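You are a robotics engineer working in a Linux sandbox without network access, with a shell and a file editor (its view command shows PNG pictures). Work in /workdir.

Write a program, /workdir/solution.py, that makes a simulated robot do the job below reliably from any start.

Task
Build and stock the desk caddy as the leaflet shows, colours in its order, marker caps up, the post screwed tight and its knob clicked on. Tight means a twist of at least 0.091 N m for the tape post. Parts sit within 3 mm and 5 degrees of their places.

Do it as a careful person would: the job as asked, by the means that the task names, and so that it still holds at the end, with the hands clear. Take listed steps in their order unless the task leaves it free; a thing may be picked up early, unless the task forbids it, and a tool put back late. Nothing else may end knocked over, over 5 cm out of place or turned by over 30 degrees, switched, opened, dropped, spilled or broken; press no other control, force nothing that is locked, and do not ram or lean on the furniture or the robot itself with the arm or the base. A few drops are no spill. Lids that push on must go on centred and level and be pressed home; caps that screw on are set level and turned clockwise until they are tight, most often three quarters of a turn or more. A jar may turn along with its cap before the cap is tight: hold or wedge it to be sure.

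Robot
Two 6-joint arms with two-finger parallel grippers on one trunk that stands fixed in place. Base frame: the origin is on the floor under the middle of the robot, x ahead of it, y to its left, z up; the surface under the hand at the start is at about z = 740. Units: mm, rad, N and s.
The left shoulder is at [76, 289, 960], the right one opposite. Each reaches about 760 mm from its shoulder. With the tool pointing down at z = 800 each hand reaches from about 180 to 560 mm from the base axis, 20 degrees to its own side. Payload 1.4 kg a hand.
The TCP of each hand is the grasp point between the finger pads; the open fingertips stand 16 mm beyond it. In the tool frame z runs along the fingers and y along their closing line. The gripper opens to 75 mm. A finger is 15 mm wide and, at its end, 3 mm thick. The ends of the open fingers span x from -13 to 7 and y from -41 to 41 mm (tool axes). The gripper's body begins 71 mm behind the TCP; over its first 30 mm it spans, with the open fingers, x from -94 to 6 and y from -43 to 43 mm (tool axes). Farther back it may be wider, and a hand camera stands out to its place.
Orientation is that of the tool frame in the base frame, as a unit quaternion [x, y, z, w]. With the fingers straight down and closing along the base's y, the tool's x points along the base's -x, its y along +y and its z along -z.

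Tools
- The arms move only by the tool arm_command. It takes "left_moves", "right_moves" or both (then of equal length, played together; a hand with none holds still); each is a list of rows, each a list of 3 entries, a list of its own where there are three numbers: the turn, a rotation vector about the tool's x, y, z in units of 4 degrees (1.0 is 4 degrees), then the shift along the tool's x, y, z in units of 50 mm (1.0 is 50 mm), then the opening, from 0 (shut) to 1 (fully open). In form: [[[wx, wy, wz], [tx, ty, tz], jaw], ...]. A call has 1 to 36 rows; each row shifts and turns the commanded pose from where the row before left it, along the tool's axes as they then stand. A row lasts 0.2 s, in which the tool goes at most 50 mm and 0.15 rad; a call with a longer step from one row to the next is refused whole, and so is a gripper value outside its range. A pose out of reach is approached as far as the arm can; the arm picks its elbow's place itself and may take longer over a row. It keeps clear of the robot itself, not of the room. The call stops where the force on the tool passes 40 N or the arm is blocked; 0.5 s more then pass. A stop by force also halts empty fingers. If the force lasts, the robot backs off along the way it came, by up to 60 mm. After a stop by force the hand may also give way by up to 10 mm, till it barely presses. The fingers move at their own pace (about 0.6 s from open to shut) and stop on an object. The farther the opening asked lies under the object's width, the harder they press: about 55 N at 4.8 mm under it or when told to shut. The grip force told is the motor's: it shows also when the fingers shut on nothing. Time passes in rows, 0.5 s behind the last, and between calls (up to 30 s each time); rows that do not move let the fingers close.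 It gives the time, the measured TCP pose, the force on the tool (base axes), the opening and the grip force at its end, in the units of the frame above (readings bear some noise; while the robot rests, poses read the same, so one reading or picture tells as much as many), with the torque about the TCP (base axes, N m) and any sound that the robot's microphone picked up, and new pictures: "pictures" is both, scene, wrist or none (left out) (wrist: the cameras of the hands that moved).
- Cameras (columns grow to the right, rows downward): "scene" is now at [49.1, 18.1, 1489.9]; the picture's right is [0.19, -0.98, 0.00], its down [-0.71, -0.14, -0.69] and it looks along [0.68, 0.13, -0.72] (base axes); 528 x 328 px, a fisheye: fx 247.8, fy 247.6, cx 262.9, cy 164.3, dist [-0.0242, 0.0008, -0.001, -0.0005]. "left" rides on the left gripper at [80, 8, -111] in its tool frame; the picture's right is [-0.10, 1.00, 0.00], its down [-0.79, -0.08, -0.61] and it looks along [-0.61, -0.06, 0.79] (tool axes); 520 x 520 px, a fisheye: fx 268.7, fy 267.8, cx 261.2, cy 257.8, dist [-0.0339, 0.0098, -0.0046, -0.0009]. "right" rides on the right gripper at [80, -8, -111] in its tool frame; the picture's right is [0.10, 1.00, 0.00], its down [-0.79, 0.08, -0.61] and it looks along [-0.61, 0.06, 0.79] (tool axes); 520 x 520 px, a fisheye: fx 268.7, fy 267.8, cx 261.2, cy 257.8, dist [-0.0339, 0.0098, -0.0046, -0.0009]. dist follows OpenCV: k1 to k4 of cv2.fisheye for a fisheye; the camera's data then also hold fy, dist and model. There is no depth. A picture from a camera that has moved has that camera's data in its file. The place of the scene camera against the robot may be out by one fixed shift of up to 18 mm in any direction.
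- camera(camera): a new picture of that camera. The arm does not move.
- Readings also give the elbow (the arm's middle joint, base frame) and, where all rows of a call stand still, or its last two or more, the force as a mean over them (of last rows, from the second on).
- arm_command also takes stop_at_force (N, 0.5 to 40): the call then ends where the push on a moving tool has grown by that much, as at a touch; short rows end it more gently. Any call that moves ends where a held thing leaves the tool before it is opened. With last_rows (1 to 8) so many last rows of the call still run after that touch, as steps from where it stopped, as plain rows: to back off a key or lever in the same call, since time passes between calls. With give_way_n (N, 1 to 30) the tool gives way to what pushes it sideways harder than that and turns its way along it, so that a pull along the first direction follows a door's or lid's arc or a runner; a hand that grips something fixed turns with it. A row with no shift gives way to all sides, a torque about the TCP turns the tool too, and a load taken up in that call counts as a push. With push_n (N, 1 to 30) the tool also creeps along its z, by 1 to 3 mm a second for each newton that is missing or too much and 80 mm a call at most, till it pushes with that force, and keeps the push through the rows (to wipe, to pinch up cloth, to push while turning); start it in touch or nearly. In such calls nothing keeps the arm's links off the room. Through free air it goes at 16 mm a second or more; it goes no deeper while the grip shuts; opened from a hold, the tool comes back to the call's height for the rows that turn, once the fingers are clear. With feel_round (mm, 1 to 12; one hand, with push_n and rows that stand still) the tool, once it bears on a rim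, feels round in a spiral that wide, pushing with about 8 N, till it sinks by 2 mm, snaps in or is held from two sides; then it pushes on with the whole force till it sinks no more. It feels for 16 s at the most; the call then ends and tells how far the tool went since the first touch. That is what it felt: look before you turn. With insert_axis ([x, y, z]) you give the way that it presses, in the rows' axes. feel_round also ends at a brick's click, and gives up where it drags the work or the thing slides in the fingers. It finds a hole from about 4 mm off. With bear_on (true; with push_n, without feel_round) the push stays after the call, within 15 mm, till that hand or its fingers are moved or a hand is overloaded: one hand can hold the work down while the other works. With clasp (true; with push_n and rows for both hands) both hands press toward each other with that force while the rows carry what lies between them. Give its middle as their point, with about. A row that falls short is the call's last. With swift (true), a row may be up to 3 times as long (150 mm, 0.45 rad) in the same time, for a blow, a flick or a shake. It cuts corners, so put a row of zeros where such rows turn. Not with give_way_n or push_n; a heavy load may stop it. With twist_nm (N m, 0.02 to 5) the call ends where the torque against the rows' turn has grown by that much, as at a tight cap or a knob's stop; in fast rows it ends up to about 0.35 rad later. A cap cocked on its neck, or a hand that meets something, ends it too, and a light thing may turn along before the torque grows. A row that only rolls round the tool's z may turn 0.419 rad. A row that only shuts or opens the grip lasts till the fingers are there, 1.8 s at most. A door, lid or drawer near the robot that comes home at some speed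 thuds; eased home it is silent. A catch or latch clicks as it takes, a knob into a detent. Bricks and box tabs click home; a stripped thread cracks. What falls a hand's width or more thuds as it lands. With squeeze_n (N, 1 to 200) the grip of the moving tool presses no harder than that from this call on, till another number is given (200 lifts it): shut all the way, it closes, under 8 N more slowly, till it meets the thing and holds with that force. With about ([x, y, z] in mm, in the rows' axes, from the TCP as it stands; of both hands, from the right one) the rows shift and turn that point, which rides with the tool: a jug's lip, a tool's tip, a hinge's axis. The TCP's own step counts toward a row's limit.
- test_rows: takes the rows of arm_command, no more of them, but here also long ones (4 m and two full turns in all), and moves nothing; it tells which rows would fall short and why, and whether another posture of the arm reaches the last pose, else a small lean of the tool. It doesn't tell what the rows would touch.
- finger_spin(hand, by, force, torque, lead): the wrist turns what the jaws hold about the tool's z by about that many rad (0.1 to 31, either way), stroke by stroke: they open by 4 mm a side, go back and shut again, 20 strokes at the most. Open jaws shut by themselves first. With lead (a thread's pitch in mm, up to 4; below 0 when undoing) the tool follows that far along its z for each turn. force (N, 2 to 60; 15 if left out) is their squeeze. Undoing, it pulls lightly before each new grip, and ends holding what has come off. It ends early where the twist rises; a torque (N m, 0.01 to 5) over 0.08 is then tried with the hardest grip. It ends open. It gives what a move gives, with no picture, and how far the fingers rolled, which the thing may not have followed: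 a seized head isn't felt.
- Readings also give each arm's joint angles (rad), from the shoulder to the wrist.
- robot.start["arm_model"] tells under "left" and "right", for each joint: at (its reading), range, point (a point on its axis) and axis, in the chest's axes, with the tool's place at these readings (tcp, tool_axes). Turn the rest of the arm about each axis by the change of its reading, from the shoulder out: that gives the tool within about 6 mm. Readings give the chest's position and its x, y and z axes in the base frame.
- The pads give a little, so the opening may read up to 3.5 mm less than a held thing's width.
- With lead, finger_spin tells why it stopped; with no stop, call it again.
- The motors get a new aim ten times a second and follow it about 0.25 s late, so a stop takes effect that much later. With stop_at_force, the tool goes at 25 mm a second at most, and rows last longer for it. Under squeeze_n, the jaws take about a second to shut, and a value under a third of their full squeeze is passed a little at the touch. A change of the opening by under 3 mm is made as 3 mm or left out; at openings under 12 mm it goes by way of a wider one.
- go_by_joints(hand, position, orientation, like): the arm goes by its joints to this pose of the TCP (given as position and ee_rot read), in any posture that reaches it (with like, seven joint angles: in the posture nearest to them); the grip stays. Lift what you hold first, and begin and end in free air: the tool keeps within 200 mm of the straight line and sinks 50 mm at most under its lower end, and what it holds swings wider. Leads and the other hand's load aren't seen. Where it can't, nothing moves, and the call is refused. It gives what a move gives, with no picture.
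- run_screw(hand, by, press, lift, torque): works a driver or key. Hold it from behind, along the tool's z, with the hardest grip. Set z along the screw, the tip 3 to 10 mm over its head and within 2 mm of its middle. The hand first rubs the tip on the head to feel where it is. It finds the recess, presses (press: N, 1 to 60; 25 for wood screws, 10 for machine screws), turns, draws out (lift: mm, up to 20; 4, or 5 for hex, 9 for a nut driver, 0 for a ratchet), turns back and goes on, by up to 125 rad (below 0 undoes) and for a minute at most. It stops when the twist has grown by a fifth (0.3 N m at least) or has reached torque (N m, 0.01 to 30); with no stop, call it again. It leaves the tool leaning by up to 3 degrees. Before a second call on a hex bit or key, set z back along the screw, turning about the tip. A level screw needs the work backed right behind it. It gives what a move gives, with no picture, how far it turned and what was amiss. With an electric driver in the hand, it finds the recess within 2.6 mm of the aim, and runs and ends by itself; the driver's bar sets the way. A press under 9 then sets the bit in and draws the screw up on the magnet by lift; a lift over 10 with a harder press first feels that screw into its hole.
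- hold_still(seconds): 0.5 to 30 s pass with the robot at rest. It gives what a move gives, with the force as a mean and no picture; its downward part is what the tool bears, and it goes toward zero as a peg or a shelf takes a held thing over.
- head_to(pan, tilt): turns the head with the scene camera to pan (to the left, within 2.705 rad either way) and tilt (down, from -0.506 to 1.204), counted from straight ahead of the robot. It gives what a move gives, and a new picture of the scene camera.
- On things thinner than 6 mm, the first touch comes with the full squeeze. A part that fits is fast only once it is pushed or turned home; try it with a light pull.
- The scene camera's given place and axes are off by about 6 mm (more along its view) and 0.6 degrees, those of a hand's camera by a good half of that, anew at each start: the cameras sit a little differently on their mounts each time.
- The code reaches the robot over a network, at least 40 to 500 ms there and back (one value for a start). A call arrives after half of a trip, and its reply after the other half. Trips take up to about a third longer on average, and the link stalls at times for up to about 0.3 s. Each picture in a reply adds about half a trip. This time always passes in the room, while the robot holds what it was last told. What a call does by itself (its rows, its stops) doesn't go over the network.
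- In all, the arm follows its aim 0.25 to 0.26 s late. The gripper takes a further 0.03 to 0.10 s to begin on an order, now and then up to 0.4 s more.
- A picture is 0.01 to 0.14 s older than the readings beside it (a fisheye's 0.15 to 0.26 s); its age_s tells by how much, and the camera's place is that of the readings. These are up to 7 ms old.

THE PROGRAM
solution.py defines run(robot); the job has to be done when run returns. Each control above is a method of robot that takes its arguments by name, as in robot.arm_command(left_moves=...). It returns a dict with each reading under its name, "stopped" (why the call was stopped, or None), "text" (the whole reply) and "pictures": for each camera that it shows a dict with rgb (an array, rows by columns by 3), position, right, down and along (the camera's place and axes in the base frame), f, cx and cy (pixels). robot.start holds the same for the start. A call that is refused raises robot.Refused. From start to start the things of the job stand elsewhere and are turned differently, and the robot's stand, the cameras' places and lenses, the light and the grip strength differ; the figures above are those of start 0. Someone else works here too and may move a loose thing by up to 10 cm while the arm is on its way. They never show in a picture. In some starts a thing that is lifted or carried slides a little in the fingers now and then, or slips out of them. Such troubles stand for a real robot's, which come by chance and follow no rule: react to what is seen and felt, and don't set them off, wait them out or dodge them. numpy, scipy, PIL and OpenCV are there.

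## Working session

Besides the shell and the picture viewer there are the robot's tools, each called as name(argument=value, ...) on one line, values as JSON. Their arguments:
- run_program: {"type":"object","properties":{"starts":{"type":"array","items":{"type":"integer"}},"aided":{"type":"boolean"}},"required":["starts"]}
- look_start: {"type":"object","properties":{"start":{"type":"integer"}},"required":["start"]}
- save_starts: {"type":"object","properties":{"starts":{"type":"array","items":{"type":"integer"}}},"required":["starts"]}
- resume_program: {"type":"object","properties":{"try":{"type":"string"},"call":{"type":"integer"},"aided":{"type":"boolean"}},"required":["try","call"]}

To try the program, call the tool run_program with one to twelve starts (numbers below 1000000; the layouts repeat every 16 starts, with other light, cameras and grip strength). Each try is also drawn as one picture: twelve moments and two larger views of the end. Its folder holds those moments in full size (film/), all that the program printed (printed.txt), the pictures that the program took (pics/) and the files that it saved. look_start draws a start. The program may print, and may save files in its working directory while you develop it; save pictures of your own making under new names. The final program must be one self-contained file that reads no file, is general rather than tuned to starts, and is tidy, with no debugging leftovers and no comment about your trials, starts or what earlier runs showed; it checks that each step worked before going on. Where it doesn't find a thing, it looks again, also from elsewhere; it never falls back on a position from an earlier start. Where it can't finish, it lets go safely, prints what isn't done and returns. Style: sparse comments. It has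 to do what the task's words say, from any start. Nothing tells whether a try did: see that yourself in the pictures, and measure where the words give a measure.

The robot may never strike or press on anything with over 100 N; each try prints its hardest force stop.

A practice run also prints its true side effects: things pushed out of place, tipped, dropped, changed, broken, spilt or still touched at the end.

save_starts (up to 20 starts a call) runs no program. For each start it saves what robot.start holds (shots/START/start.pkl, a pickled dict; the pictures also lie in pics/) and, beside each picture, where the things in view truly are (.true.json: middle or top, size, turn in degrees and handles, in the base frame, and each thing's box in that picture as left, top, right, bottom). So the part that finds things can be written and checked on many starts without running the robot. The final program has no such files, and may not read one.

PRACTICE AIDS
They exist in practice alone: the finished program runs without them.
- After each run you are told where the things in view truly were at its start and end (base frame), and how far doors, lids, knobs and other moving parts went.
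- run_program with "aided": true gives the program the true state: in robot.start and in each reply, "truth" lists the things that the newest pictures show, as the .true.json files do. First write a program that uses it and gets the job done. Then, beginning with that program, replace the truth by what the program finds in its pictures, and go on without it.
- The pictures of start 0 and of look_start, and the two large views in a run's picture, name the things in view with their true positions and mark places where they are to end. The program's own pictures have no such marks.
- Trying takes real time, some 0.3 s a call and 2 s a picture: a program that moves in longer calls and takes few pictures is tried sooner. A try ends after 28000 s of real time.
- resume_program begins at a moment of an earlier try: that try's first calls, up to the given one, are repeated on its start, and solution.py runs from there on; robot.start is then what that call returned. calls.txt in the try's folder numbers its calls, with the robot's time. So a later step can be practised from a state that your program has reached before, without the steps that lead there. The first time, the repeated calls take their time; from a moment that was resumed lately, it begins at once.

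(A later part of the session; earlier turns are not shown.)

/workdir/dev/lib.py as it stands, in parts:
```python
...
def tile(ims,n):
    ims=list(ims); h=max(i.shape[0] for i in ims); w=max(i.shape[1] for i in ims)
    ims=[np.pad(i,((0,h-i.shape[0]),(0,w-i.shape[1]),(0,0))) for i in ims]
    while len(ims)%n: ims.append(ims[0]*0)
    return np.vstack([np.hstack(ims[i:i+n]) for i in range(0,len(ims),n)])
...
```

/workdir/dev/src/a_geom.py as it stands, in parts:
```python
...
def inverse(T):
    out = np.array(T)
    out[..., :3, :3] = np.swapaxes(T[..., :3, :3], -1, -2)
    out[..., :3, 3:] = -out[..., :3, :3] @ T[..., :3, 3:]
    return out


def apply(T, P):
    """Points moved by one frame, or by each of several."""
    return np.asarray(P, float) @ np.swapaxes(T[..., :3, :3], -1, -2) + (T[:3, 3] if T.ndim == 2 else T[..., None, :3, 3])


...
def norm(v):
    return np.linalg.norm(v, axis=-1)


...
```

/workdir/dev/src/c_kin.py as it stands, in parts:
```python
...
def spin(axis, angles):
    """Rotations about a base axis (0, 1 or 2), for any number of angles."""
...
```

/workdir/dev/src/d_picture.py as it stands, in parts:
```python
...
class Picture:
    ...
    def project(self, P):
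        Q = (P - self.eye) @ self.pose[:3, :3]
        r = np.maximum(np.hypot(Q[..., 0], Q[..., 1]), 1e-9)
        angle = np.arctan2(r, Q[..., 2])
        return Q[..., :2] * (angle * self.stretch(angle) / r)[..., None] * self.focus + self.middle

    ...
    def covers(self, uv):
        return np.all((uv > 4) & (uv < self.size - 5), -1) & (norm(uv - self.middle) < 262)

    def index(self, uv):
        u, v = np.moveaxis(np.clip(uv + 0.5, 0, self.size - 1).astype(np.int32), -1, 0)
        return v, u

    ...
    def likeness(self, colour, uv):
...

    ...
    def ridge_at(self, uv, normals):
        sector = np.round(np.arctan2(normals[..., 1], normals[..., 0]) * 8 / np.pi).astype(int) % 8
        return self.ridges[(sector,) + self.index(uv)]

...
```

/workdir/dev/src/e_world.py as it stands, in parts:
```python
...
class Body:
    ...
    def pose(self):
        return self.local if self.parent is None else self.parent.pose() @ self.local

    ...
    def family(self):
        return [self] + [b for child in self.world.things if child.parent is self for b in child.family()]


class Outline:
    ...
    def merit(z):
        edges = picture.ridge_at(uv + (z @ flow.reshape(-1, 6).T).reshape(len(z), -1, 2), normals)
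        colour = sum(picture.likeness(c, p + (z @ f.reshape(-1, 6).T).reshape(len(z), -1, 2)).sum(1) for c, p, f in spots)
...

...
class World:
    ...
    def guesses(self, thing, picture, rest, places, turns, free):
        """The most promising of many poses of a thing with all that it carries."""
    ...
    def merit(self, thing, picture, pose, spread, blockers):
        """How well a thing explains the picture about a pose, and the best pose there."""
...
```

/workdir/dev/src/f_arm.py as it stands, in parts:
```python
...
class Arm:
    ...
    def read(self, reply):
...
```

```bash
cd /workdir/dev; cat src/d_picture.py src/f_arm.py lib.py t3.py
```

```text
# ---------------------------------------------------------------- pictures

# Each colour from its palest to its deepest tint, as log(red / green) and log(blue / green), and its log brightness.
COLOURS = {
    "table": ((0.12, -0.10), (0.30, -0.32), (4.2, 5.1)), "wood": ((0.04, -0.22), (0.22, -0.44), (5.1, 5.6)),
    "grey": ((-0.05, 0.04), (0.02, -0.04), (4.4, 5.5)), "cream": ((0.0, 0.0), (0.06, -0.12), (4.5, 5.6)),
    "white": ((-0.03, 0.02), (0.04, -0.07), (5.15, 5.6)), "black": ((0.0, 0.0), (0.12, -0.12), (2.0, 4.2)),
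    "teal": ((-0.16, -0.04), (-0.55, -0.12), (3.8, 5.6)), "blue": ((-0.18, 0.14), (-0.6, 0.5), (3.8, 5.5)),
    "green": ((-0.18, -0.38), (-0.45, -0.9), (3.8, 5.5)), "red": ((0.55, -0.1), (1.25, -0.1), (4.0, 5.5)),
    "purple": ((0.1, 0.14), (0.33, 0.5), (4.0, 5.6)), "orange": ((0.17, -0.38), (0.7, -1.15), (4.3, 5.6)),
    "yellow": ((0.02, -0.5), (0.25, -1.5), (4.2, 5.6)), "pink": ((0.2, 0.12), (0.6, 0.03), (4.3, 5.6)),
}


@cache
def colour_chances(colour):
    """How likely each entry of a table of all pixel values is to show a colour, or one of several."""
    if isinstance(colour, tuple):
        return np.max([colour_chances(c) for c in colour], 0)
    levels = np.log(((np.arange(40) + 0.5) / 2.5) ** 2 + 8)
    r, g, b = (a.ravel() for a in np.meshgrid(levels, levels, levels, indexing="ij"))
    tint, light = np.c_[r - g, b - g], np.max([r, g, b], 0)

    def chance(pale, deep, lights):
        way = np.subtract(deep, pale)
        nearest = pale + np.clip((tint - pale) @ way / (way @ way), 0, 1)[:, None] * way
        off = norm(tint - nearest) / (0.04 + 0.07 * norm(nearest))
        return np.exp(-0.5 * (off ** 2 + ((light - np.clip(light, *lights)) / 0.16) ** 2))
    own = chance(*COLOURS[colour])
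    return (own / (own + 0.05 + chance(*COLOURS["table"]))).astype(np.float32)


class Picture:
    """One fisheye picture; its camera is a body whose pose is being estimated."""

    def __init__(self, data, camera):
        self.camera, self.rgb = camera, np.asarray(data["rgb"])
        self.focus = np.array([data["f"], data.get("fy", data["f"])])
        self.middle = np.array([data["cx"], data["cy"]])
        self.distortion = np.array(data.get("dist", np.zeros(4)), float)
        self.smooth = cv2.GaussianBlur(self.rgb.astype(np.float32), (0, 0), 0.6)
        self.size = np.array(self.rgb.shape[1::-1])
        self.aim()

    def aim(self):
        self.pose = self.camera.pose()
        self.eye = self.pose[:3, 3]

    def stretch(self, angle):
        t = np.minimum(angle * angle, 1.7)
        k = self.distortion
        return 1 + t * (k[0] + t * (k[1] + t * (k[2] + t * k[3])))

    def project(self, P):
        Q = (P - self.eye) @ self.pose[:3, :3]
        r = np.maximum(np.hypot(Q[..., 0], Q[..., 1]), 1e-9)
        angle = np.arctan2(r, Q[..., 2])
        return Q[..., :2] * (angle * self.stretch(angle) / r)[..., None] * self.focus + self.middle

    def rays(self, uv):
        m = (uv - self.middle) / self.focus
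        angle = norm(m)
        for _ in range(6):
            angle = norm(m) / self.stretch(angle)
        return np.concatenate([unit(m) * np.sin(angle)[..., None], np.cos(angle)[..., None]], -1) @ self.pose[:3, :3].T

    def flow(self, P):
        """Pixels of points, and how they shift with a small motion of the points about the origin."""
        uv = self.project(P)
        G = np.stack([self.project(P + 0.01 * e) - uv for e in (X, Y, Z)], -1) / 0.01
        return uv, np.concatenate([G, np.cross(P[:, None], G)], -1)

    def covers(self, uv):
        return np.all((uv > 4) & (uv < self.size - 5), -1) & (norm(uv - self.middle) < 262)

    def index(self, uv):
        u, v = np.moveaxis(np.clip(uv + 0.5, 0, self.size - 1).astype(np.int32), -1, 0)
        return v, u

    @cached_property
    def ridges(self):
        """For eight directions, how well each pixel looks like an edge across that direction."""
        image = cv2.GaussianBlur(np.log(self.smooth + 20), (0, 0), 0.9)
        gx, gy = cv2.Sobel(image, -1, 1, 0, scale=1 / 8), cv2.Sobel(image, -1, 0, 1, scale=1 / 8)
        xx, xy, yy = (cv2.transform(a * b, np.ones((1, 3))) for a, b in ((gx, gx), (gx, gy), (gy, gy)))
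        strength = [np.minimum(np.sqrt(np.abs(c * c * xx + 2 * c * s * xy + s * s * yy)) / 0.14, 1)
                    for c, s, _ in spokes(16)[:8].astype(np.float32)]
        return np.array([cv2.GaussianBlur(strength[i] - strength[i - 4], (0, 0), 0.9) for i in range(8)])

    @cached_property
    def palette(self):
        """Each pixel's place in the table of all pixel values."""
        r, g, b = np.moveaxis(np.minimum(np.sqrt(self.smooth) * 2.5, 39).astype(np.int32), -1, 0)
        return (r * 40 + g) * 40 + b

    def likeness(self, colour, uv):
        return colour_chances(colour)[self.palette[self.index(uv)]]

    def colour_at(self, uv):
        return self.smooth[self.index(uv)]

    def ridge_at(self, uv, normals):
        sector = np.round(np.arctan2(normals[..., 1], normals[..., 0]) * 8 / np.pi).astype(int) % 8
        return self.ridges[(sector,) + self.index(uv)]

    def edges_near(self, uv, normals, reach):
        """For each point the offset of the best edge along its normal, and a weight."""
        steps = np.arange(-np.ceil(reach.max()) - 1, np.ceil(reach.max()) + 1.01, 0.5)
        across = 0
        for aside in (-1, 0, 1):
            at = (uv[:, None] + steps[:, None] * normals[:, None] + aside * (normals[:, None, ::-1] * (1, -1))).astype(np.float32)
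            across = across + cv2.remap(self.smooth, at[..., 0], at[..., 1], cv2.INTER_LINEAR, borderMode=cv2.BORDER_REPLICATE) / 3
        slope = norm(across[:, 2:] - across[:, :-2])
        contrast = slope[:, 1:-1] / (across[:, 2:-2].mean(-1) + 25)
        peak = (slope[:, 1:-1] >= slope[:, :-2]) & (slope[:, 1:-1] > slope[:, 2:]) & (np.abs(steps[2:-2]) <= reach[:, None])
        merit = peak * np.minimum(contrast, 0.25) * np.exp(-0.5 * (steps[2:-2] / (0.6 * reach[:, None])) ** 2)
        i, j = np.arange(len(uv)), merit.argmax(1)
        a, b, c = slope[i, j], slope[i, j + 1], slope[i, j + 2]
        weight = np.clip((contrast[i, j] - 0.03) / 0.1, 0, 1) * peak[i, j]
        return (steps[j + 2] + 0.25 * (a - c) / np.minimum(a - 2 * b + c, -1e-6)) * (weight > 0), weight
# ---------------------------------------------------------------- the arms

FRICTION_BAND = np.array([5, 14, 11, 6, 7, 7]) * 1e-3
OFFSETS, FLEX, PLAY, STAND, WANDER = (slice(6 * i, 6 * i + 6) for i in range(5))
WANDER_SPREAD = np.array([0.08, 0.05, 0.05, 0.1, 0.08, 0.08]) * DEG
LINK = {"upper": Solid(rod((0, 0, -30), (0, 0, 300), 48)), "fore": Solid(rod((-30, 0, -30), (-60, 0, 275), 50)),
        "wrist": Solid(rod((0, 0, -30), (0, 0, 110), 40)), "motor": Solid(rod((0, 0, 0), (0, 0, 110), 42)),
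        "camera": Solid(corners((-14, -14, -24), (14, 14, 4))), "stalk": Solid(rod((-15, 0, -116), (85, 0, -116), 12))}


def read_pose(reply, name):
    return frame(reply[name + "_position"], Rotation.from_quat(reply[name + "_ee_rot"]).as_matrix())


def camera_pose(data):
    u, _, vt = np.linalg.svd(np.array([data["right"], data["down"], data["along"]], float).T)
    return frame(data["position"], u @ vt)


class Arm:
    """Where a hand truly is: its joint readings, corrected by errors that the pictures reveal."""

    def __init__(self, world, name, start):
        self.world, self.name, self.side = world, name, 1 if name == "left" else -1
        self.errors = np.zeros(30)
        self.errors[FLEX] = np.array([0, 0.04, 0.04, 0.5, 0.9, 0]) * DEG
        self.errors[PLAY] = np.array([-0.16, -0.04, 0, 0, -0.04, -0.05]) * DEG
        self.at = world.enrol(self, np.r_[np.array([1, 1, 1, 2.5, 2, 2.5, 0, 0.06, 0.08, 0.25, 0.6, 0.5]) * DEG,
                                          np.full(6, 0.03 * DEG), loose(9, 9, 0.5, 0.01), WANDER_SPREAD])
        self.lag, self.width = np.zeros(6), 75.0
        self.q = joints_for(self.side, read_pose(start, name))[0]
        mount = inverse(read_pose(start, name)) @ camera_pose(start["pictures"][name])
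        self.camera = Body(world, "camera", None, self, mount, loose(4, 4, 0.4, 0.4))
        self.fingers = [Body(world, kind, None, self, np.eye(4)) for kind in ("left finger", "right finger")]
        self.palm = Body(world, "palm", None, self, np.eye(4))
        self.read(start)
        world.arms.append(self)

    def read(self, reply):
        q = joints_for(self.side, read_pose(reply, self.name))[0]
        self.lag = np.clip(self.lag + (q - self.q) / 0.003, -1, 1)
        self.unsettle(np.exp(-np.maximum(np.abs(q - self.q) - 0.001, 0) / 0.02))
        self.q, self.width = q, reply[self.name + "_gripper_width"]
        self.grip, self.force = reply[self.name + "_grip_force"], np.array(reply[self.name + "_force"])
        for finger, sign in zip(self.fingers, (-1, 1)):
            finger.local = frame(sign * self.width / 2 * Y)
        self.cached = None

    def unsettle(self, kept, more=1.0):
        at = slice(self.at.start + WANDER.start, self.at.stop)
        self.errors[WANDER] *= kept
        self.world.forget(at, kept * np.ones(6), more * WANDER_SPREAD * np.sqrt(1 - kept ** 2))
        self.cached = None

    def nudge(self, d):
        self.errors += d
        self.cached = None

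    def stand(self):
        return frame(shoulder(self.side)) @ motion(self.errors[STAND]) @ frame(-shoulder(self.side))

    def bias(self, q):
        return self.errors[OFFSETS] + self.errors[FLEX] * joint_loads(self.side, q)

    def true_pose(self, q):
        return self.stand() @ linkage(self.side, q + self.bias(q))[0]

    def joints_to(self, T):
        """The readings at which the tool truly has this pose, and the stretch left."""
        q, spare = joints_for(self.side, inverse(self.stand()) @ T)
        return q - self.bias(q - self.bias(q)), spare

    def state(self):
        if self.cached is None:
            loads = joint_loads(self.side, self.q)
            q = self.q + self.errors[OFFSETS] + self.errors[FLEX] * loads + self.errors[PLAY] * self.lag + self.errors[WANDER]
            T, points, axes = linkage(self.side, q)
            stand = self.stand()
            points, axes = apply(stand, points), axes @ stand[:3, :3].T
            J = np.r_[np.cross(points, axes).T, axes.T]
            self.cached = stand @ T, np.c_[J, J * loads, J * self.lag, adjoint(frame(shoulder(self.side))), J], points, axes
        return self.cached

    def pose(self):
        return self.state()[0]

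    def jacobian(self):
        J = np.zeros((6, len(self.world.covariance)))
        J[:, self.at] = self.state()[1]
        return J

    def links(self):
        """The convex bodies of the arm behind the hand, with their poses."""
        T, _, P, axes = self.state()

        def along(point, y, z):
            return frame(point, np.array([np.cross(y, z), y, z]).T)
        fore = rot(axes[2], np.arctan2(-FOREARM[0], FOREARM[2])) @ unit(P[3] - P[2])
        return [(LINK["upper"], along(P[1], axes[1], unit(P[2] - P[1]))), (LINK["fore"], along(P[2], axes[2], fore)),
                (LINK["wrist"], along(P[3], axes[3], unit(P[4] - P[3]))), (LINK["motor"], along(P[4], axes[5], -self.side * axes[4]))]

    def blockers(self, picture):
        own = picture.camera is self.camera
        out = [(body, solid, body.pose(), 1.5 if own else 4.0) for body in self.fingers + [self.palm] for solid in body.shape.solids]
        if not own:
            out += [(self, solid, pose, 4.0) for solid, pose in self.links() + [(LINK["camera"], self.camera.pose()), (LINK["stalk"], self.pose())]]
        return out
import sys,glob,pickle,time,os
sys.path.insert(0,'/workdir/dev')
for _f in sorted(glob.glob('/workdir/dev/src/*.py')): exec(compile(open(_f).read(),_f,'exec'))
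from PIL import Image
np.set_printoptions(precision=2,suppress=True,linewidth=200)
def save(im,path): Image.fromarray(np.clip(np.asarray(im),0,255).astype(np.uint8)).save(path)
def tile(ims,n):
    ims=list(ims); h=max(i.shape[0] for i in ims); w=max(i.shape[1] for i in ims)
    ims=[np.pad(i,((0,h-i.shape[0]),(0,w-i.shape[1]),(0,0))) for i in ims]
    while len(ims)%n: ims.append(ims[0]*0)
    return np.vstack([np.hstack(ims[i:i+n]) for i in range(0,len(ims),n)])
def survey_log(s): return pickle.load(open(glob.glob(f'/workdir/runs/01[01]_start{s}')[0]+'/log.pkl','rb'))
def draw(world,pic,bodies=None,k=2,gam=0.7,box=None,col=(255,0,0)):
    im=cv2.resize((255*(pic.rgb/255.)**gam).astype(np.uint8),None,fx=k,fy=k,interpolation=cv2.INTER_CUBIC)
    if bodies is None:
        bodies=world.present()+[f for a in world.arms if a.camera is pic.camera for f in a.fingers]
    for o in (world.outlines(pic,bodies) if bodies else []):
        for u in (o.uv+.5)*k-.5: cv2.circle(im,(int(round(u[0])),int(round(u[1]))),1 if k>3 else 0,col,-1)
    if box is not None: im=im[max(0,int(box[1]*k)):int(box[3]*k),max(0,int(box[0]*k)):int(box[2]*k)]
    return np.ascontiguousarray(np.rot90(im,2)) if pic.rgb.shape[0]==520 else im
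def truth_of(r):
    T={}
    for t in r.get('truth',[]): T.setdefault(t['name'],[]).append(t)
    return T
def tpose(ts,z=740):
    c=np.mean([t['centre'] for t in ts],0); return flat(c[0],c[1],z,ts[0]['yaw']*DEG)
from lib import *
AREA=((140,-620),(800,620))
def inventory(w):
    ch=loose(0.5,0.1,0.4,0.3)
    order=[w.add('leaflet','white'),w.add('base','wood')]
    r=w.add('long rack','grey'); order.append(r)
    for y in (-21,21): w.add('long wall','teal',r,frame((0,y,4)),ch)
    r=w.add('cross rack','grey'); order.append(r)
    for y in (-57,-19,19,57): w.add('cross wall','cream',r,frame((0,y,4)),ch)
    r=w.add('marker rack','grey'); order.append(r)
    for x in (-46,0,46): w.add('marker',MARKER_COLOURS,r,frame((x,0,4)),ch)
    order+=[w.add('memo',c) for c in MEMO_COLOURS]+[w.add('plate','wood'),w.add('knob','teal')]+[w.add('roll',ROLL_COLOURS+('grey',)) for _ in range(4)]+[w.add('post','wood')]
    return order
if __name__=='__main__':
  ims=[]
  for s in range(16,32):
    L=survey_log(s); start=L[-1][2]; w=World(); arms={h:Arm(w,h,start) for h in ('left','right')}; t0=time.time()
    order=inventory(w); r=L[1][2]
    for a in arms.values(): a.read(r)
    d=r['pictures']['scene']; pic=Picture(d,Body(w,'camera',None,None,camera_pose(d),loose(11,11,0.6,0.6))); q=[]
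    for t in order:
        ok=w.search(t,pic,USUAL_RESTS[t.kind],AREA,0.2); q.append('%s %.2f%s'%(t.kind[:2],w.last[0],'' if ok and t.match and t.match.fits else '!'))
    print(s,'%.1fs'%(time.time()-t0),*q)
    ims.append(draw(w,pic,k=2,box=(110,50,420,250)))
  save(tile(ims,3),'../tmp/a.png')
```

```bash
cd /workdir/dev; cat src/e_world.py t1.py
```

```text
# ---------------------------------------------------------------- the estimate of all poses


def loose(xy, z, tilt, yaw):
    """The spread of a pose, in mm and degrees."""
    return np.array([xy, xy, z, tilt * DEG, tilt * DEG, yaw * DEG])


Match = namedtuple("Match", "edges colour share count fits")


class Body:
    """Something with a pose relative to its parent (the room, if there is none)."""

    def __init__(self, world, kind, colour=None, parent=None, local=None, spread=None):
        self.world, self.kind, self.colour = world, kind, colour
        self.shape = SHAPES.get(kind)
        self.parent, self.local = parent, np.eye(4) if local is None else local
        self.at = None if spread is None else world.enrol(self, spread)
        self.known, self.misses, self.match = local is not None, 0, None

    def __str__(self):
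        return f"{self.colour} {self.kind}" if self.kind in ("roll", "memo", "marker") else self.kind

    def pose(self):
        return self.local if self.parent is None else self.parent.pose() @ self.local

    def centre(self):
        return apply(self.pose(), self.shape.centre)

    def jacobian(self):
        """How the body moves about the origin with each figure of the estimate."""
        J = np.zeros((6, len(self.world.covariance))) if self.parent is None else self.parent.jacobian()
        if self.at is not None:
            J[:, self.at] += adjoint(frame(self.pose()[:3, 3], None if self.parent is None else self.parent.pose()[:3, :3]))
        return J

    def nudge(self, d):
        self.local = frame(self.local[:3, 3] + d[:3], rot(d[3:], 1.0) @ self.local[:3, :3])

    def put(self, parent, local, spread):
        self.parent, self.local, self.known, self.misses = parent, local, True, 0
        self.world.forget(self.at, 0.0, spread)

    def loosen(self, spread):
        self.world.forget(self.at, 1.0, spread)

    def root(self):
        return self.parent.root() if isinstance(self.parent, Body) else self

    def family(self):
        return [self] + [b for child in self.world.things if child.parent is self for b in child.family()]


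class Outline:
    """The edges and colour spots of a body that one picture should show."""

    def __init__(self, body, picture, pose=None):
        self.body, pose = body, body.pose() if pose is None else pose
        eye = apply(inverse(pose), picture.eye)
        points, directions = body.shape.contour(eye)
        stride = max(1, int(norm(eye - body.shape.centre) / 300))
        self.points, self.directions, self.spots = points[::stride], directions[::stride], body.shape.facing_spots(eye)

    def measure(self, picture, pose=None):
        pose = self.body.pose() if pose is None else pose
        W = apply(pose, self.points)
        self.uv, self.flow = picture.flow(W)
        along = picture.project(W + 0.5 * self.directions @ pose[:3, :3].T) - self.uv
        self.normals = unit(along)[:, ::-1] * (-1, 1)
        self.length = np.minimum(2.5 * norm(along), 1)
        self.rows = np.einsum("ni,nij->nj", self.normals, self.flow)
        self.spot_uv, self.spot_flow = picture.flow(apply(pose, self.spots))
        return self

    def judge(self, picture):
        self.measure(picture)
        offsets, weights = picture.edges_near(self.uv, self.normals, np.full(len(self.uv), 2.0))
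        edges = np.average((np.abs(offsets) < 0.9) & (weights > 0.25), weights=self.length + 1e-6)
        colour = picture.likeness(self.body.colour, self.spot_uv).mean() if len(self.spots) >= 3 else 0.5
        return Match(edges, colour, self.share, len(self.points), edges + 0.25 * colour > 0.48)


def climb(picture, outlines, covariance, rng):
    """The small motion, within a spread, that lays outlines best on the picture; and its merit."""
    values, vectors = np.linalg.eigh(covariance)
    root = vectors * np.sqrt(np.maximum(values, 0))
    uv, flow, normals = (np.concatenate([getattr(o, name) for o in outlines]) for name in ("uv", "flow", "normals"))
    some = rng.permutation(len(uv))[:260]
    uv, flow, normals = uv[some], flow[some] @ root, normals[some]
    spots = [(o.body.colour, o.spot_uv, o.spot_flow @ root) for o in outlines if len(o.spots)]
    count = sum(len(s[1]) for s in spots) + 1e-9

    def merit(z):
        edges = picture.ridge_at(uv + (z @ flow.reshape(-1, 6).T).reshape(len(z), -1, 2), normals)
        colour = sum(picture.likeness(c, p + (z @ f.reshape(-1, 6).T).reshape(len(z), -1, 2)).sum(1) for c, p, f in spots)
        return edges.mean(1) + 0.4 * colour / count - 0.003 * (z * z).sum(1)

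    gains, axes = np.linalg.eigh(np.einsum("nij,nik->jk", flow, flow) / len(flow))
    pixels = np.sqrt(np.maximum(gains, 1e-9))
    z = 1.3 * rng.normal(size=(int(np.clip(30 * np.prod(1 + pixels / 2), 100, 6000)), 6))
    z[0] = 0
    z = z[np.argsort(-merit(z))[:4 + len(z) // 250]]
    for step in np.geomspace(2.5, 0.35, 14):
        tries = z[:, None] + (rng.normal(size=(len(z), 14, 6)) * np.minimum(step / pixels, 0.5) * 0.7) @ axes.T
        tries[:, 0] = z
        merits = merit(tries.reshape(-1, 6)).reshape(len(z), -1)
        z = tries[np.arange(len(z)), merits.argmax(1)]
    return root @ z[merits.max(1).argmax()], merits.max()


class World:
    """A Kalman filter over the errors of the arms and cameras and the poses of all things, fed by edges."""

    def __init__(self):
        self.covariance, self.members = np.zeros((0, 0)), []
        self.things, self.arms = [], []
        self.rng = np.random.default_rng(0)

    def enrol(self, member, spread):
        at = slice(len(self.covariance), len(self.covariance) + len(spread))
        self.covariance = block_diag(self.covariance, np.diag(np.square(spread)))
        self.members.append(member)
        return at

    def forget(self, at, kept, spread):
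        self.covariance[at] *= np.reshape(kept, (-1, 1))
        self.covariance[:, at] *= kept
        self.covariance[at, at] += np.diag(np.square(spread))

    def shift(self, change):
        for member in self.members:
            member.nudge(change[member.at])

    def add(self, kind, colour, parent=None, local=None, spread=loose(1, 1, 1, 1)):
        self.things.append(Body(self, kind, colour, parent, local, spread))
        return self.things[-1]

    def present(self):
        return [thing for thing in self.things if thing.known and thing.root().known]

    def blockers(self, picture, without=()):
        """All convex bodies that can hide something: their owner, the body, its pose and a margin."""
        out = [(thing, solid, pose, 0.4) for thing in self.present() if thing not in without
               for pose in [thing.pose()] for solid in thing.shape.solids]
        return out + [entry for arm in self.arms for entry in arm.blockers(picture)]

    def visible(self, picture, W, owners, blockers):
        seen = picture.covers(picture.project(W))
        sight, distance = unit(W - picture.eye), norm(W - picture.eye)
        for owner, solid, pose, grow in blockers:
            to = apply(pose, solid.centre) - picture.eye
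            reach = solid.radius + 2 * grow
            cone = np.sqrt(to @ to - reach ** 2) if to @ to > reach ** 2 else -np.inf
            near = np.flatnonzero(seen & (sight @ to > cone) & (distance > norm(to) - reach))
            if len(near):
                back = inverse(pose)
                margin = np.where(owners[near] == id(owner), -0.3, grow)[:, None]
                seen[near] &= ~solid.hides(apply(back, picture.eye), apply(back, W[near]), margin)
        return seen

    def outlines(self, picture, bodies, blockers=None):
        """What should be seen of some bodies."""
        outlines = [Outline(body, picture) for body in bodies]
        sets = [apply(o.body.pose(), np.r_[o.points, o.spots]) for o in outlines]
        owners = np.concatenate([np.full(len(P), id(o.body)) for P, o in zip(sets, outlines)])
        seen = self.visible(picture, np.concatenate(sets), owners, self.blockers(picture) if blockers is None else blockers)
        for o, keep in zip(outlines, np.split(seen, np.cumsum([len(P) for P in sets]))):
            n = len(o.points)
            o.share = keep[:n].sum() / max(n, 1)
            o.points, o.directions, o.spots = o.points[keep[:n]], o.directions[keep[:n]], o.spots[keep[n:]]
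        return [o.measure(picture) for o in outlines if len(o.points) >= 6]

    def relative(self, picture, outlines):
        camera = picture.camera.jacobian()
        return np.concatenate([o.body.jacobian() - camera for o in outlines])

    def blur(self, outlines, reference):
        """How many pixels each outline may be off against a camera or another body."""
        J = reference.jacobian()
        S = [o.body.jacobian() - J for o in outlines]
        return np.array([np.sqrt(abs(np.mean(((o.rows @ (s @ self.covariance @ s.T)) * o.rows).sum(1)))) for o, s in zip(outlines, S)])

    def rough_fit(self, picture, outlines):
        """Lays outlines on the picture as one rigid group with the first; returns the change of the estimate."""
        S = self.relative(picture, outlines[:1])
        spread = S @ self.covariance @ S.T
        move, _ = climb(picture, outlines, spread, self.rng)
        change = self.covariance @ S.T @ np.linalg.lstsq(spread, move, rcond=1e-14)[0]
        self.shift(change)
        picture.aim()
        return change

    def fine_fit(self, picture, outlines, change, reaches):
        """Fits outlines to their nearest edges; returns the change of the estimate and its new covariance."""
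        S = self.relative(picture, outlines)
        cross = self.covariance @ S.T
        about = [adjoint(frame(apply(o.body.pose(), o.points.mean(0)))) * np.r_[[1] * 3, [0.5 / o.body.shape.radius] * 3]
                 * norm(o.body.centre() - picture.eye) / 2000 for o in outlines]
        slack = block_diag(*[a @ a.T for a in about])
        total = S @ cross + slack
        splits = np.cumsum([len(o.points) for o in outlines])[:-1]
        for reach in reaches:
            uv, normals = np.concatenate([o.measure(picture).uv for o in outlines]), np.concatenate([o.normals for o in outlines])
            found = picture.edges_near(uv, normals, np.full(len(uv), reach))
            offsets, weights = (np.split(a, splits) for a in found)
            step = np.zeros((len(outlines), 6))
            for _ in range(3):
                A, b = [], []
                for o, d, w, s in zip(outlines, offsets, weights, step):
                    w = 3.0 * w * o.length / (1 + ((d - o.rows @ s) / (0.3 * reach)) ** 2) ** 2
                    A.append(o.rows.T @ (o.rows * w[:, None]))
                    b.append(o.rows.T @ (w * d))
                A = block_diag(*A)
                gain = np.linalg.inv(np.eye(len(A)) + A @ total)
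                pull = gain @ (np.concatenate(b) + A @ S @ change)
                step = (total @ pull - S @ change).reshape(-1, 6)
            self.shift(cross @ pull - change)
            change = cross @ pull
            picture.aim()
        covariance = self.covariance - cross @ gain @ A @ cross.T
        return change, (covariance + covariance.T) / 2

    def fit(self, picture, outlines, rough):
        """Takes in what a picture tells of those outlines that it bears out."""
        bodies, change = [o.body for o in outlines], np.zeros(len(self.covariance))
        if rough:
            change = self.rough_fit(picture, outlines)
            outlines = self.outlines(picture, bodies)
        good, reaches = outlines, (3.5, 2.5, 2, 2)
        while good:
            change, covariance = self.fine_fit(picture, good, change, reaches)
            for o in outlines:
                o.body.match = o.judge(picture)
            kept = [o for o in good if o.body.match.fits]
            if len(kept) == len(good):
                self.covariance = covariance
                return
            good, reaches = kept, (2.5, 2)
        self.shift(-change)
        picture.aim()

    def look(self, picture):
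        """Updates the estimate from a picture; each thing's match then tells how well it was seen there."""
        fingers = [finger for arm in self.arms if arm.camera is picture.camera and arm.width > 60 for finger in arm.fingers]
        for body in self.things + fingers:
            body.match = None
        waiting = self.present() + fingers
        outlines = self.outlines(picture, waiting) if waiting else []
        while outlines:
            blur = self.blur(outlines, picture.camera)
            first = np.argmax([np.sqrt(len(o.points)) / max(b, 1) for o, b in zip(outlines, blur)])
            outlines.insert(0, outlines.pop(first))
            carrier = outlines[0].body.root().parent
            close = self.blur(outlines, outlines[0].body) < (2.5 if blur[first] > 1.2 else 1.2)
            group = [o for o, near in zip(outlines, close) if near and o.body.root().parent is carrier]
            self.fit(picture, group, blur[first] > 1.2)
            waiting = [o.body for o in outlines if o not in group]
            outlines = self.outlines(picture, waiting) if waiting else []

    def claimed(self, picture, blockers):
        """The pixels that known things cover."""
        mask = np.zeros(picture.rgb.shape[:2], np.uint8)
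        for _, solid, pose, _ in blockers:
            P = apply(pose, solid.points)
            if ((P - picture.eye) @ picture.pose[:3, 2]).min() > 0:
                cv2.fillConvexPoly(mask, cv2.convexHull(picture.project(P).round().astype(np.int32)), 1)
        return cv2.dilate(mask, np.ones((3, 3))) > 0

    def guesses(self, thing, picture, rest, places, turns, free):
        """The most promising of many poses of a thing with all that it carries."""
        parts = [(body, rest @ inverse(thing.pose()) @ body.pose()) for body in thing.family()]
        poses = np.tile(np.eye(4), (len(places), len(turns), 1, 1))
        poses[..., :3, :3], poses[..., :2, 3] = spin(2, turns), places[:, None]
        poses = poses.reshape(-1, 4, 4)
        score, seen, total = 0, 0, 0
        for body, T in parts:
            spots = body.shape.spots[self.rng.permutation(len(body.shape.spots))[:40 // len(parts) + 4]]
            P = apply(poses @ T, spots[:, 0])
            facing = ((picture.eye - P) * (spots[:, 1] @ np.swapaxes(poses @ T, 1, 2)[:, :3, :3])).sum(-1) > 0.25 * norm(picture.eye - P)
            uv = picture.project(P)
            use = facing & picture.covers(uv) & free[picture.index(uv)]
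            score, seen, total = score + (picture.likeness(body.colour, uv) * use).sum(1), seen + use.sum(1), total + facing.sum(1)
        score = score / (seen + 0.3 * total + 1)
        best = np.argsort(-score)[:4000]
        poses, score = poses[best], 0.4 * score[best]
        tops = np.concatenate([np.stack([apply(T, e[:, 0]), apply(T, e[:, 0] + e[:, 1])], 1) for body, T in parts
                               for e in [body.shape.edges[(body.shape.edges[:, 2:] @ T[2, :3]).max(1) > 0.9]]])
        if len(tops):
            tops = tops[self.rng.permutation(len(tops))[:70]]
            uv, on = (picture.project(apply(poses, tops[:, i])) for i in (0, 1))
            use = picture.covers(uv) & free[picture.index(uv)]
            score += (picture.ridge_at(uv, (on - uv)[..., ::-1] * (-1, 1)) * use).sum(1) / (use.sum(1) + 0.3 * len(tops))
        out = []
        while len(out) < 8 and score.max() > 0.03:
            T = poses[score.argmax()]
            score[(norm(poses[:, :2, 3] - T[:2, 3]) < 14) & (poses[:, :2, 0] @ T[:2, 0] > 0.93)] = 0
            out.append(T @ rest)
        return out

    def merit(self, thing, picture, pose, spread, blockers):
        """How well a thing explains the picture about a pose, and the best pose there."""
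        before, family, value = (thing.parent, thing.local), thing.family(), 0.0
        thing.parent, thing.local = None, pose
        for scale in (1, 0.4):
            own = [(body, solid, body.pose(), 0.4) for body in family for solid in body.shape.solids]
            outlines = self.outlines(picture, family, blockers + own)
            if not outlines:
                break
            root = adjoint(frame(thing.centre())) * spread * scale
            move, value = climb(picture, outlines, root @ root.T, self.rng)
            thing.local = turned(shifted(thing.local, move[:3] + np.cross(move[3:], thing.centre())), move[3:],
                                 thing.centre() + move[:3] + np.cross(move[3:], thing.centre()))
            unhidden = self.outlines(picture, family, own)
            value *= min(1, 0.5 + 0.6 * sum(len(o.points) for o in outlines) / max(1, sum(len(o.points) for o in unhidden)))
        pose, (thing.parent, thing.local) = thing.local, before
        return value, pose

    def search(self, thing, picture, rests, area, enough):
        """Looks for a thing that rests on the table within an area (two corners); takes it in, if it is found."""
        blockers = self.blockers(picture, thing.family())
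        free = ~self.claimed(picture, blockers)
        step = np.clip(thing.shape.radius / 14, 3.5, 12)
        places = grid(*(np.arange(a, b, step) for a, b in zip(*area)))
        hue = tuple(c for body in thing.family() for c in np.atleast_1d(body.colour))
        near = cv2.blur(colour_chances(hue)[picture.palette] * free, (9, 9))
        found = []
        for rest, turns in rests:
            uv = picture.project(np.c_[places, np.full(len(places), apply(rest, thing.shape.centre)[2])])
            likely = picture.covers(uv) & (cv2.dilate(near, np.ones((15, 15)))[picture.index(uv)] > 0.12)
            if likely.any():
                found += [self.merit(thing, picture, pose, loose(step, 0, 0, 7 * (len(turns) > 1)), blockers)
                          for pose in self.guesses(thing, picture, rest, places[likely], turns, free)]
        value, pose = max(found, key=lambda f: f[0], default=(0, None))
        self.last = value, sorted(f[0] for f in found)[::-1][:4]
        if value < enough:
            return False
        thing.put(None, pose, loose(30, 0.15, 0.1, 15))
        self.fit(picture, self.outlines(picture, thing.family()), False)
        return True
from lib import *
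# truth-seeded tracking to gather colour samples
def seeded(L):
    start=L[-1][2]; w=World(); arms={h:Arm(w,h,start) for h in ('left','right')}; T=truth_of(start)
    sp=loose(0.5,0.1,0.05,0.5); ch=loose(0.4,0.1,0.3,0.2)
    w.add('base','wood',None,tpose(T['caddy base']),sp)
    r=w.add('long rack','grey',None,tpose(T['long caddy wall']),sp)
    for y in (-21,21): w.add('long wall','teal',r,frame((0,y,4)),ch)
    r=w.add('cross rack','grey',None,tpose(T['caddy cross wall']),sp)
    for y in (-57,-19,19,57): w.add('cross wall','cream',r,frame((0,y,4)),ch)
    r=w.add('marker rack','grey',None,tpose(T['green felt marker']),sp)
    for x,c in ((-46,'blue'),(0,'green'),(46,'red')): w.add('marker',c,r,frame((x,0,4)),ch)
    w.add('plate','wood',None,tpose(T['marker plate']),sp)
    for c in ('purple','orange','black'): w.add('roll',c,None,tpose(T[c+' tape roll']),sp)
    for c in MEMO_COLOURS: w.add('memo',c,None,tpose(T[c+' memo block']),sp)
    return w,arms
if __name__=='__main__':
  Picture.likeness=lambda s,c,uv: np.zeros(uv.shape[:-1])
  data=[]; ims=[]
  for s in range(16,32):
    L=survey_log(s); w,arms=seeded(L); t0=time.time(); q=[]
    for tag,cmd,r in L[:-1]:
        for a in arms.values(): a.read(r)
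        for h,d in r.get('pictures',{}).items():
            cam=arms[h].camera if h in arms else Body(w,'camera',None,None,camera_pose(d),loose(11,11,0.6,0.6))
            pic=Picture(d,cam); O=w.outlines(pic,w.present()); b=w.blur(pic,O); c=np.zeros(len(w.covariance))
            if np.median(b)>1.2: c=w.rough_fit(pic,O)
            O=w.outlines(pic,w.present()+(arms[h].fingers if h in arms and 0 else []))
            c,w.covariance=w.fine_fit(pic,O,c,(4,3,2,2))
            J=[w.judge(pic,o)[0] for o in O]; q.append('%s %.1f/%.2f'%(h[0],np.median(b),np.median(J)))
            if np.median(J)>0.5:
                for o in O:
                    if len(o.spots): data.append((s,h,o.body.kind,o.body.colour,pic.colour_at(o.spot_uv)))
                P=grid(np.arange(280,620,20),np.arange(-400,400,20),[740]); k=w.visible(pic,P,np.zeros(len(P)),[(a,b_,c_,8) for a,b_,c_,_ in w.blockers(pic)])&(P[:,0]<w.things[0].pose()[0,3]+50)
                data.append((s,h,'table','table',pic.colour_at(pic.project(P[k]))))
            if s==20: ims.append(draw(w,pic,k=1 if h in arms else 1))
    print(s,'%.1fs'%(time.time()-t0),*q)
  pickle.dump(data,open('../tmp/colours.pkl','wb')); save(tile(ims,3),'../tmp/a.png')
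```

View /workdir/start0/pics/000_scene.png

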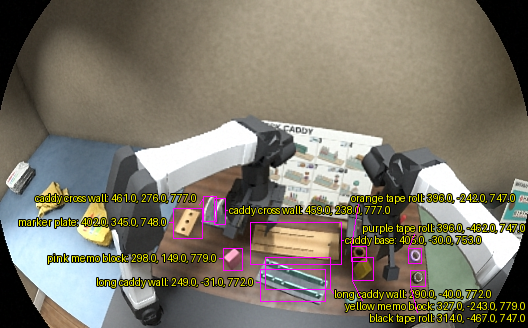

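```bash
cd /workdir; cat solution.py; cat dev/explib.py | head -120; ls runs/010_start16 runs/010_start16/*; ls shots; ls shots/* | head -30
```

```text
import sys; sys.path.insert(0,'/workdir/dev')
from explib import *
def run(robot):
    x=X(robot)
    try:
        x.go({h:(np.array([190,-500*SG[h],1010.]),rz(-50*SG[h])@DOWN) for h in SG},v=45)
        r=robot.head_to(pan=0,tilt=1.05); x.log.append(('scene',dict(x.cmd),r))
        for p,yaw,lean,roll in (((340,430,960),10,0,0),((470,400,960),-15,22,10),((440,170,990),15,20,-10),((330,170,950),-35,0,0)):
            tg={h:(np.array(p,float)*[1,-SG[h],1],rz(-yaw*SG[h])@ry(-lean)@rx(roll*SG[h])@DOWN) for h in SG}
            assert all(ok(h,*tg[h]) for h in SG)
            x.go(tg,v=40,still=2,tag='survey',pictures='wrist')
    finally: x.log.append(('start',None,robot.start)); x.done()
from kin import *
import pickle
class X:
    def __init__(s,robot):
        s.robot=robot; s.r=robot.start; s.log=[]
        s.cmd={h:pose(robot.start,h) for h in SG}; s.jaw={h:1.0 for h in SG}
    def path(s,paths,still=0,tag='',**kw):
        for h,P in paths.items():
            rows=[]
            for p,R in P:
                p0,R0=s.cmd[h]
                rows.append([list(np.degrees(Rot.from_matrix(R0.T@R).as_rotvec())/4),list(R0.T@(p-p0)/50),s.jaw[h]]); s.cmd[h]=(p,R)
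            kw[h+'_moves']=rows+[[[0,0,0],[0,0,0],s.jaw[h]]]*still
        s.r=s.robot.arm_command(**kw); s.log.append((tag,dict(s.cmd),s.r)); return s.r
    def go(s,tg,v=30,still=2,tag='',**kw):
        n=1
        for h,(p,R) in tg.items():
            p0,R0=s.cmd[h]
            n=int(max(n,np.ceil(np.linalg.norm(p-p0)/v),np.ceil(Rot.from_matrix(R0.T@R).magnitude()/0.12)))
        paths={}
        for h,(p,R) in tg.items():
            p0,R0=s.cmd[h]; w=Rot.from_matrix(R0.T@R).as_rotvec()
            paths[h]=[(p0+(p-p0)*t,R0@Rot.from_rotvec(w*t).as_matrix()) for t in np.arange(1,n+1)/n]
        return s.path(paths,still,tag,**kw)
    def done(s): pickle.dump(s.log,open('log.pkl','wb'))
runs/010_start16/calls.txt
runs/010_start16/film.png
runs/010_start16/log.pkl
runs/010_start16/printed.txt
runs/010_start16/solution.py

runs/010_start16:
calls.txt
film
film.png
log.pkl
pics
printed.txt
solution.py

runs/010_start16/film:
00_0s.png
01_0s.png
02_5s.png
03_5s.png
04_5s.png
05_5s.png
06_12s.png
07_12s.png
08_12s.png
09_12s.png
10_15s.png
11_15s.png

runs/010_start16/pics:
000_left.json
000_left.png
000_right.json
000_right.png
000_scene.json
000_scene.png
002_scene.json
002_scene.png
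003_left.json
003_left.png
003_right.json
003_right.png
004_left.json
004_left.png
004_right.json
004_right.png
005_left.json
005_left.png
005_right.json
005_right.png
007_left.json
007_left.png
007_right.json
007_right.png
0
1
10
11
12
13
14
15
2
3
4
5
6
7
8
9
shots/0:
pics
start.pkl

shots/1:
pics
start.pkl

shots/10:
pics
start.pkl

shots/11:
pics
start.pkl

shots/12:
pics
start.pkl

shots/13:
pics
start.pkl

shots/14:
pics
start.pkl

shots/15:
pics
```

```bash
cd /workdir/dev; python - <<'E'
import re
p='src/e_world.py'; s=open(p).read()
a=s.index('    def guesses('); b=s.index('    def merit(')
new='''    def guesses(self, thing, picture, rest, places, turns, free):
        """The most promising of many poses of a thing with all that it carries."""
        parts = [(body, rest @ inverse(thing.pose()) @ body.pose()) for body in thing.family()]
        spots = [(body.colour, apply(T, s[:, 0]), s[:, 1] @ T[:3, :3].T) for body, T in parts
                 for s in [body.shape.spots[self.rng.permutation(len(body.shape.spots))[:40 // len(parts) + 4]]]]
        places, scores = np.c_[places, 0 * places[:, 0]], []
        for R in spin(2, turns):
            score, seen, total = 0, 0, 0
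            for colour, points, normals in spots:
                P = places[:, None] + points @ R.T
                facing = ((picture.eye - P) * (normals @ R.T)).sum(-1) > 0.25 * norm(picture.eye - P)
                uv = picture.project(P)
                use = facing & picture.covers(uv) & free[picture.index(uv)]
                score, seen, total = score + (picture.likeness(colour, uv) * use).sum(1), seen + use.sum(1), total + facing.sum(1)
            scores.append(score / (seen + 0.3 * total + 1))
        best = np.argsort(-np.ravel(scores))[:3000]
        score, poses = 0.4 * np.ravel(scores)[best], np.tile(np.eye(4), (len(best), 1, 1))
        poses[:, :3, :3], poses[:, :3, 3] = spin(2, turns[best // len(places)]), places[best % len(places)]
        tops = np.concatenate([np.stack([apply(T, e[:, 0]), apply(T, e[:, 0] + e[:, 1])], 1) for body, T in parts
                               for e in [body.shape.edges[(body.shape.edges[:, 2:] @ T[2, :3]).max(1) > 0.9]]])
        if len(tops):
            tops = tops[self.rng.permutation(len(tops))[:70]]
            uv, on = (picture.project(apply(poses, tops[:, i])) for i in (0, 1))
            use = picture.covers(uv) & free[picture.index(uv)]
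            score += (picture.ridge_at(uv, (on - uv)[..., ::-1] * (-1, 1)) * use).sum(1) / (use.sum(1) + 0.3 * len(tops))
        out = []
        while len(out) < 8 and score.max() > 0.03:
            T = poses[score.argmax()]
            score[(norm(poses[:, :2, 3] - T[:2, 3]) < 14) & (poses[:, :2, 0] @ T[:2, 0] > 0.93)] = 0
            out.append(T @ rest)
        return out

'''
s=s[:a]+new+s[b:]
open(p,'w').write(s)
E
ulimit -v 2500000; timeout 500 python t3.py
```

```text
Traceback (most recent call last):
  File "/workdir/dev/t3.py", line 1, in <module>
    from lib import *
  File "/workdir/dev/lib.py", line 3, in <module>
    for _f in sorted(glob.glob('/workdir/dev/src/*.py')): exec(compile(open(_f).read(),_f,'exec'))
                                                               ~~~~~~~^^^^^^^^^^^^^^^^^^^^^^^^^^^
  File "/workdir/dev/src/e_world.py", line 317
    return root @ z[merits.max(1).argmax()], merits.max()
    ^^^^^^^^^^^^^^^^^^^^^^^^^^^^^^^^^^^^^^^^^^^^^^^^^^^^^
SyntaxError: 'return' outside function
```

```bash
cd /workdir/dev; python - <<'E'
p='src/e_world.py'; s=open(p).read()
i=s.index('    def merit(z):', s.index('    def guesses('))
j=s.rindex('    def merit(self')
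s=s[:i]+s[j:]
open(p,'w').write(s)
E
grep -n "def " src/e_world.py | tail -12; git init -q /workdir/dev 2>/dev/null; ulimit -v 2500000; timeout 500 python t3.py
```

```text
148:    def visible(self, picture, W, owners, blockers):
162:    def outlines(self, picture, bodies, blockers=None):
174:    def relative(self, picture, outlines):
178:    def blur(self, outlines, reference):
184:    def rough_fit(self, picture, outlines):
194:    def fine_fit(self, picture, outlines, change, reaches):
224:    def fit(self, picture, outlines, rough):
243:    def look(self, picture):
261:    def claimed(self, picture, blockers):
270:    def guesses(self, thing, picture, rest, places, turns, free):
302:    def merit(self, thing, picture, pose, spread, blockers):
320:    def search(self, thing, picture, rests, area, enough):
16 20.7s le 1.03 ba 0.99 lo 0.54 cr 0.39! ma 0.39! me 0.85 me 0.67 pl 0.86 kn 0.45! ro 0.79 ro 0.77 ro 0.53 ro 0.59 po 0.36!
17 23.6s le 1.08 ba 0.94 lo 0.38! cr 0.65 ma 0.36! me 0.92 me 0.73 pl 0.93 kn 0.99 ro 0.92 ro 0.84 ro 0.56 ro 0.52 po 0.63
18 23.6s le 1.13 ba 1.00 lo 0.61 cr 0.79 ma 0.72 me 0.45 me 0.67 pl 0.89 kn 0.98 ro 0.95 ro 0.84 ro 0.83 ro 0.47! po 1.06
19 17.8s le 1.05 ba 0.86 lo 0.62 cr 0.71 ma 0.67 me 0.71 me 0.67 pl 0.83 kn 1.04 ro 0.91 ro 0.88 ro 0.82 ro 0.58 po 0.94
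20 16.9s le 1.16 ba 0.85 lo 0.62 cr 0.71 ma 0.66 me 0.74 me 0.69 pl 0.88 kn 1.02 ro 0.83 ro 0.80 ro 0.48! ro 0.43! po 0.73
21 14.0s le 1.00 ba 0.94 lo 0.57 cr 0.72 ma 0.71 me 0.77 me 0.74 pl 0.93 kn 1.00 ro 0.89 ro 0.86 ro 0.43! ro 0.42! po 0.83
22 19.6s le 1.11 ba 0.97 lo 0.54 cr 0.73 ma 0.39 me 0.79 me 0.72 pl 0.87 kn 1.00 ro 0.93 ro 0.92 ro 0.63 ro 0.51 po 0.57
23 20.0s le 1.17 ba 0.99 lo 0.61 cr 0.67 ma 0.41! me 0.47 me 0.56 pl 0.87 kn 0.48 ro 0.94 ro 0.90 ro 0.56 ro 0.52 po 0.83
24 25.9s le 1.08 ba 0.94 lo 0.44! cr 0.74 ma 0.74 me 0.68 me 0.60 pl 0.86 kn 0.65! ro 0.95 ro 0.84 ro 0.59 ro 0.50 po 0.41
25 28.5s le 1.15 ba 0.88 lo 0.35 cr 0.47 ma 0.64 me 0.62 me 0.52 pl 0.91 kn 0.45! ro 0.91 ro 0.87 ro 0.47! ro 0.56 po 0.52!
26 16.3s le 1.09 ba 0.89 lo 0.55 cr 0.37! ma 0.69 me 0.68 me 0.87 pl 0.88 kn 1.04 ro 0.93 ro 0.56 ro 0.56 ro 0.46 po 0.39
27 25.2s le 1.16 ba 1.00 lo 0.57 cr 0.67 ma 0.41! me 0.51 me 0.60 pl 0.87 kn 0.91 ro 0.89 ro 0.84 ro 0.82 ro 0.56 po 0.77
28 22.7s le 1.05 ba 0.94 lo 0.68 cr 0.73 ma 0.75 me 0.82 me 0.66 pl 0.81 kn 0.96 ro 0.93 ro 0.92 ro 0.92 ro 0.47! po 0.84
29 19.2s le 0.97 ba 0.94 lo 0.33! cr 0.36 ma 0.35! me 0.86 me 0.68 pl 0.90 kn 0.95 ro 0.83 ro 0.77 ro 0.51 ro 0.50 po 0.42!
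30 22.1s le 1.12 ba 0.91 lo 0.61 cr 0.71 ma 0.65 me 0.79 me 0.73 pl 0.90 kn 0.97 ro 0.94 ro 0.89 ro 0.83 ro 0.47! po 1.03
31 19.0s le 1.15 ba 0.99 lo 0.69 cr 0.64 ma 0.68 me 0.84 me 0.72 pl 0.86 kn 0.94 ro 0.89 ro 0.87 ro 0.48! ro 0.92 po 0.95
```

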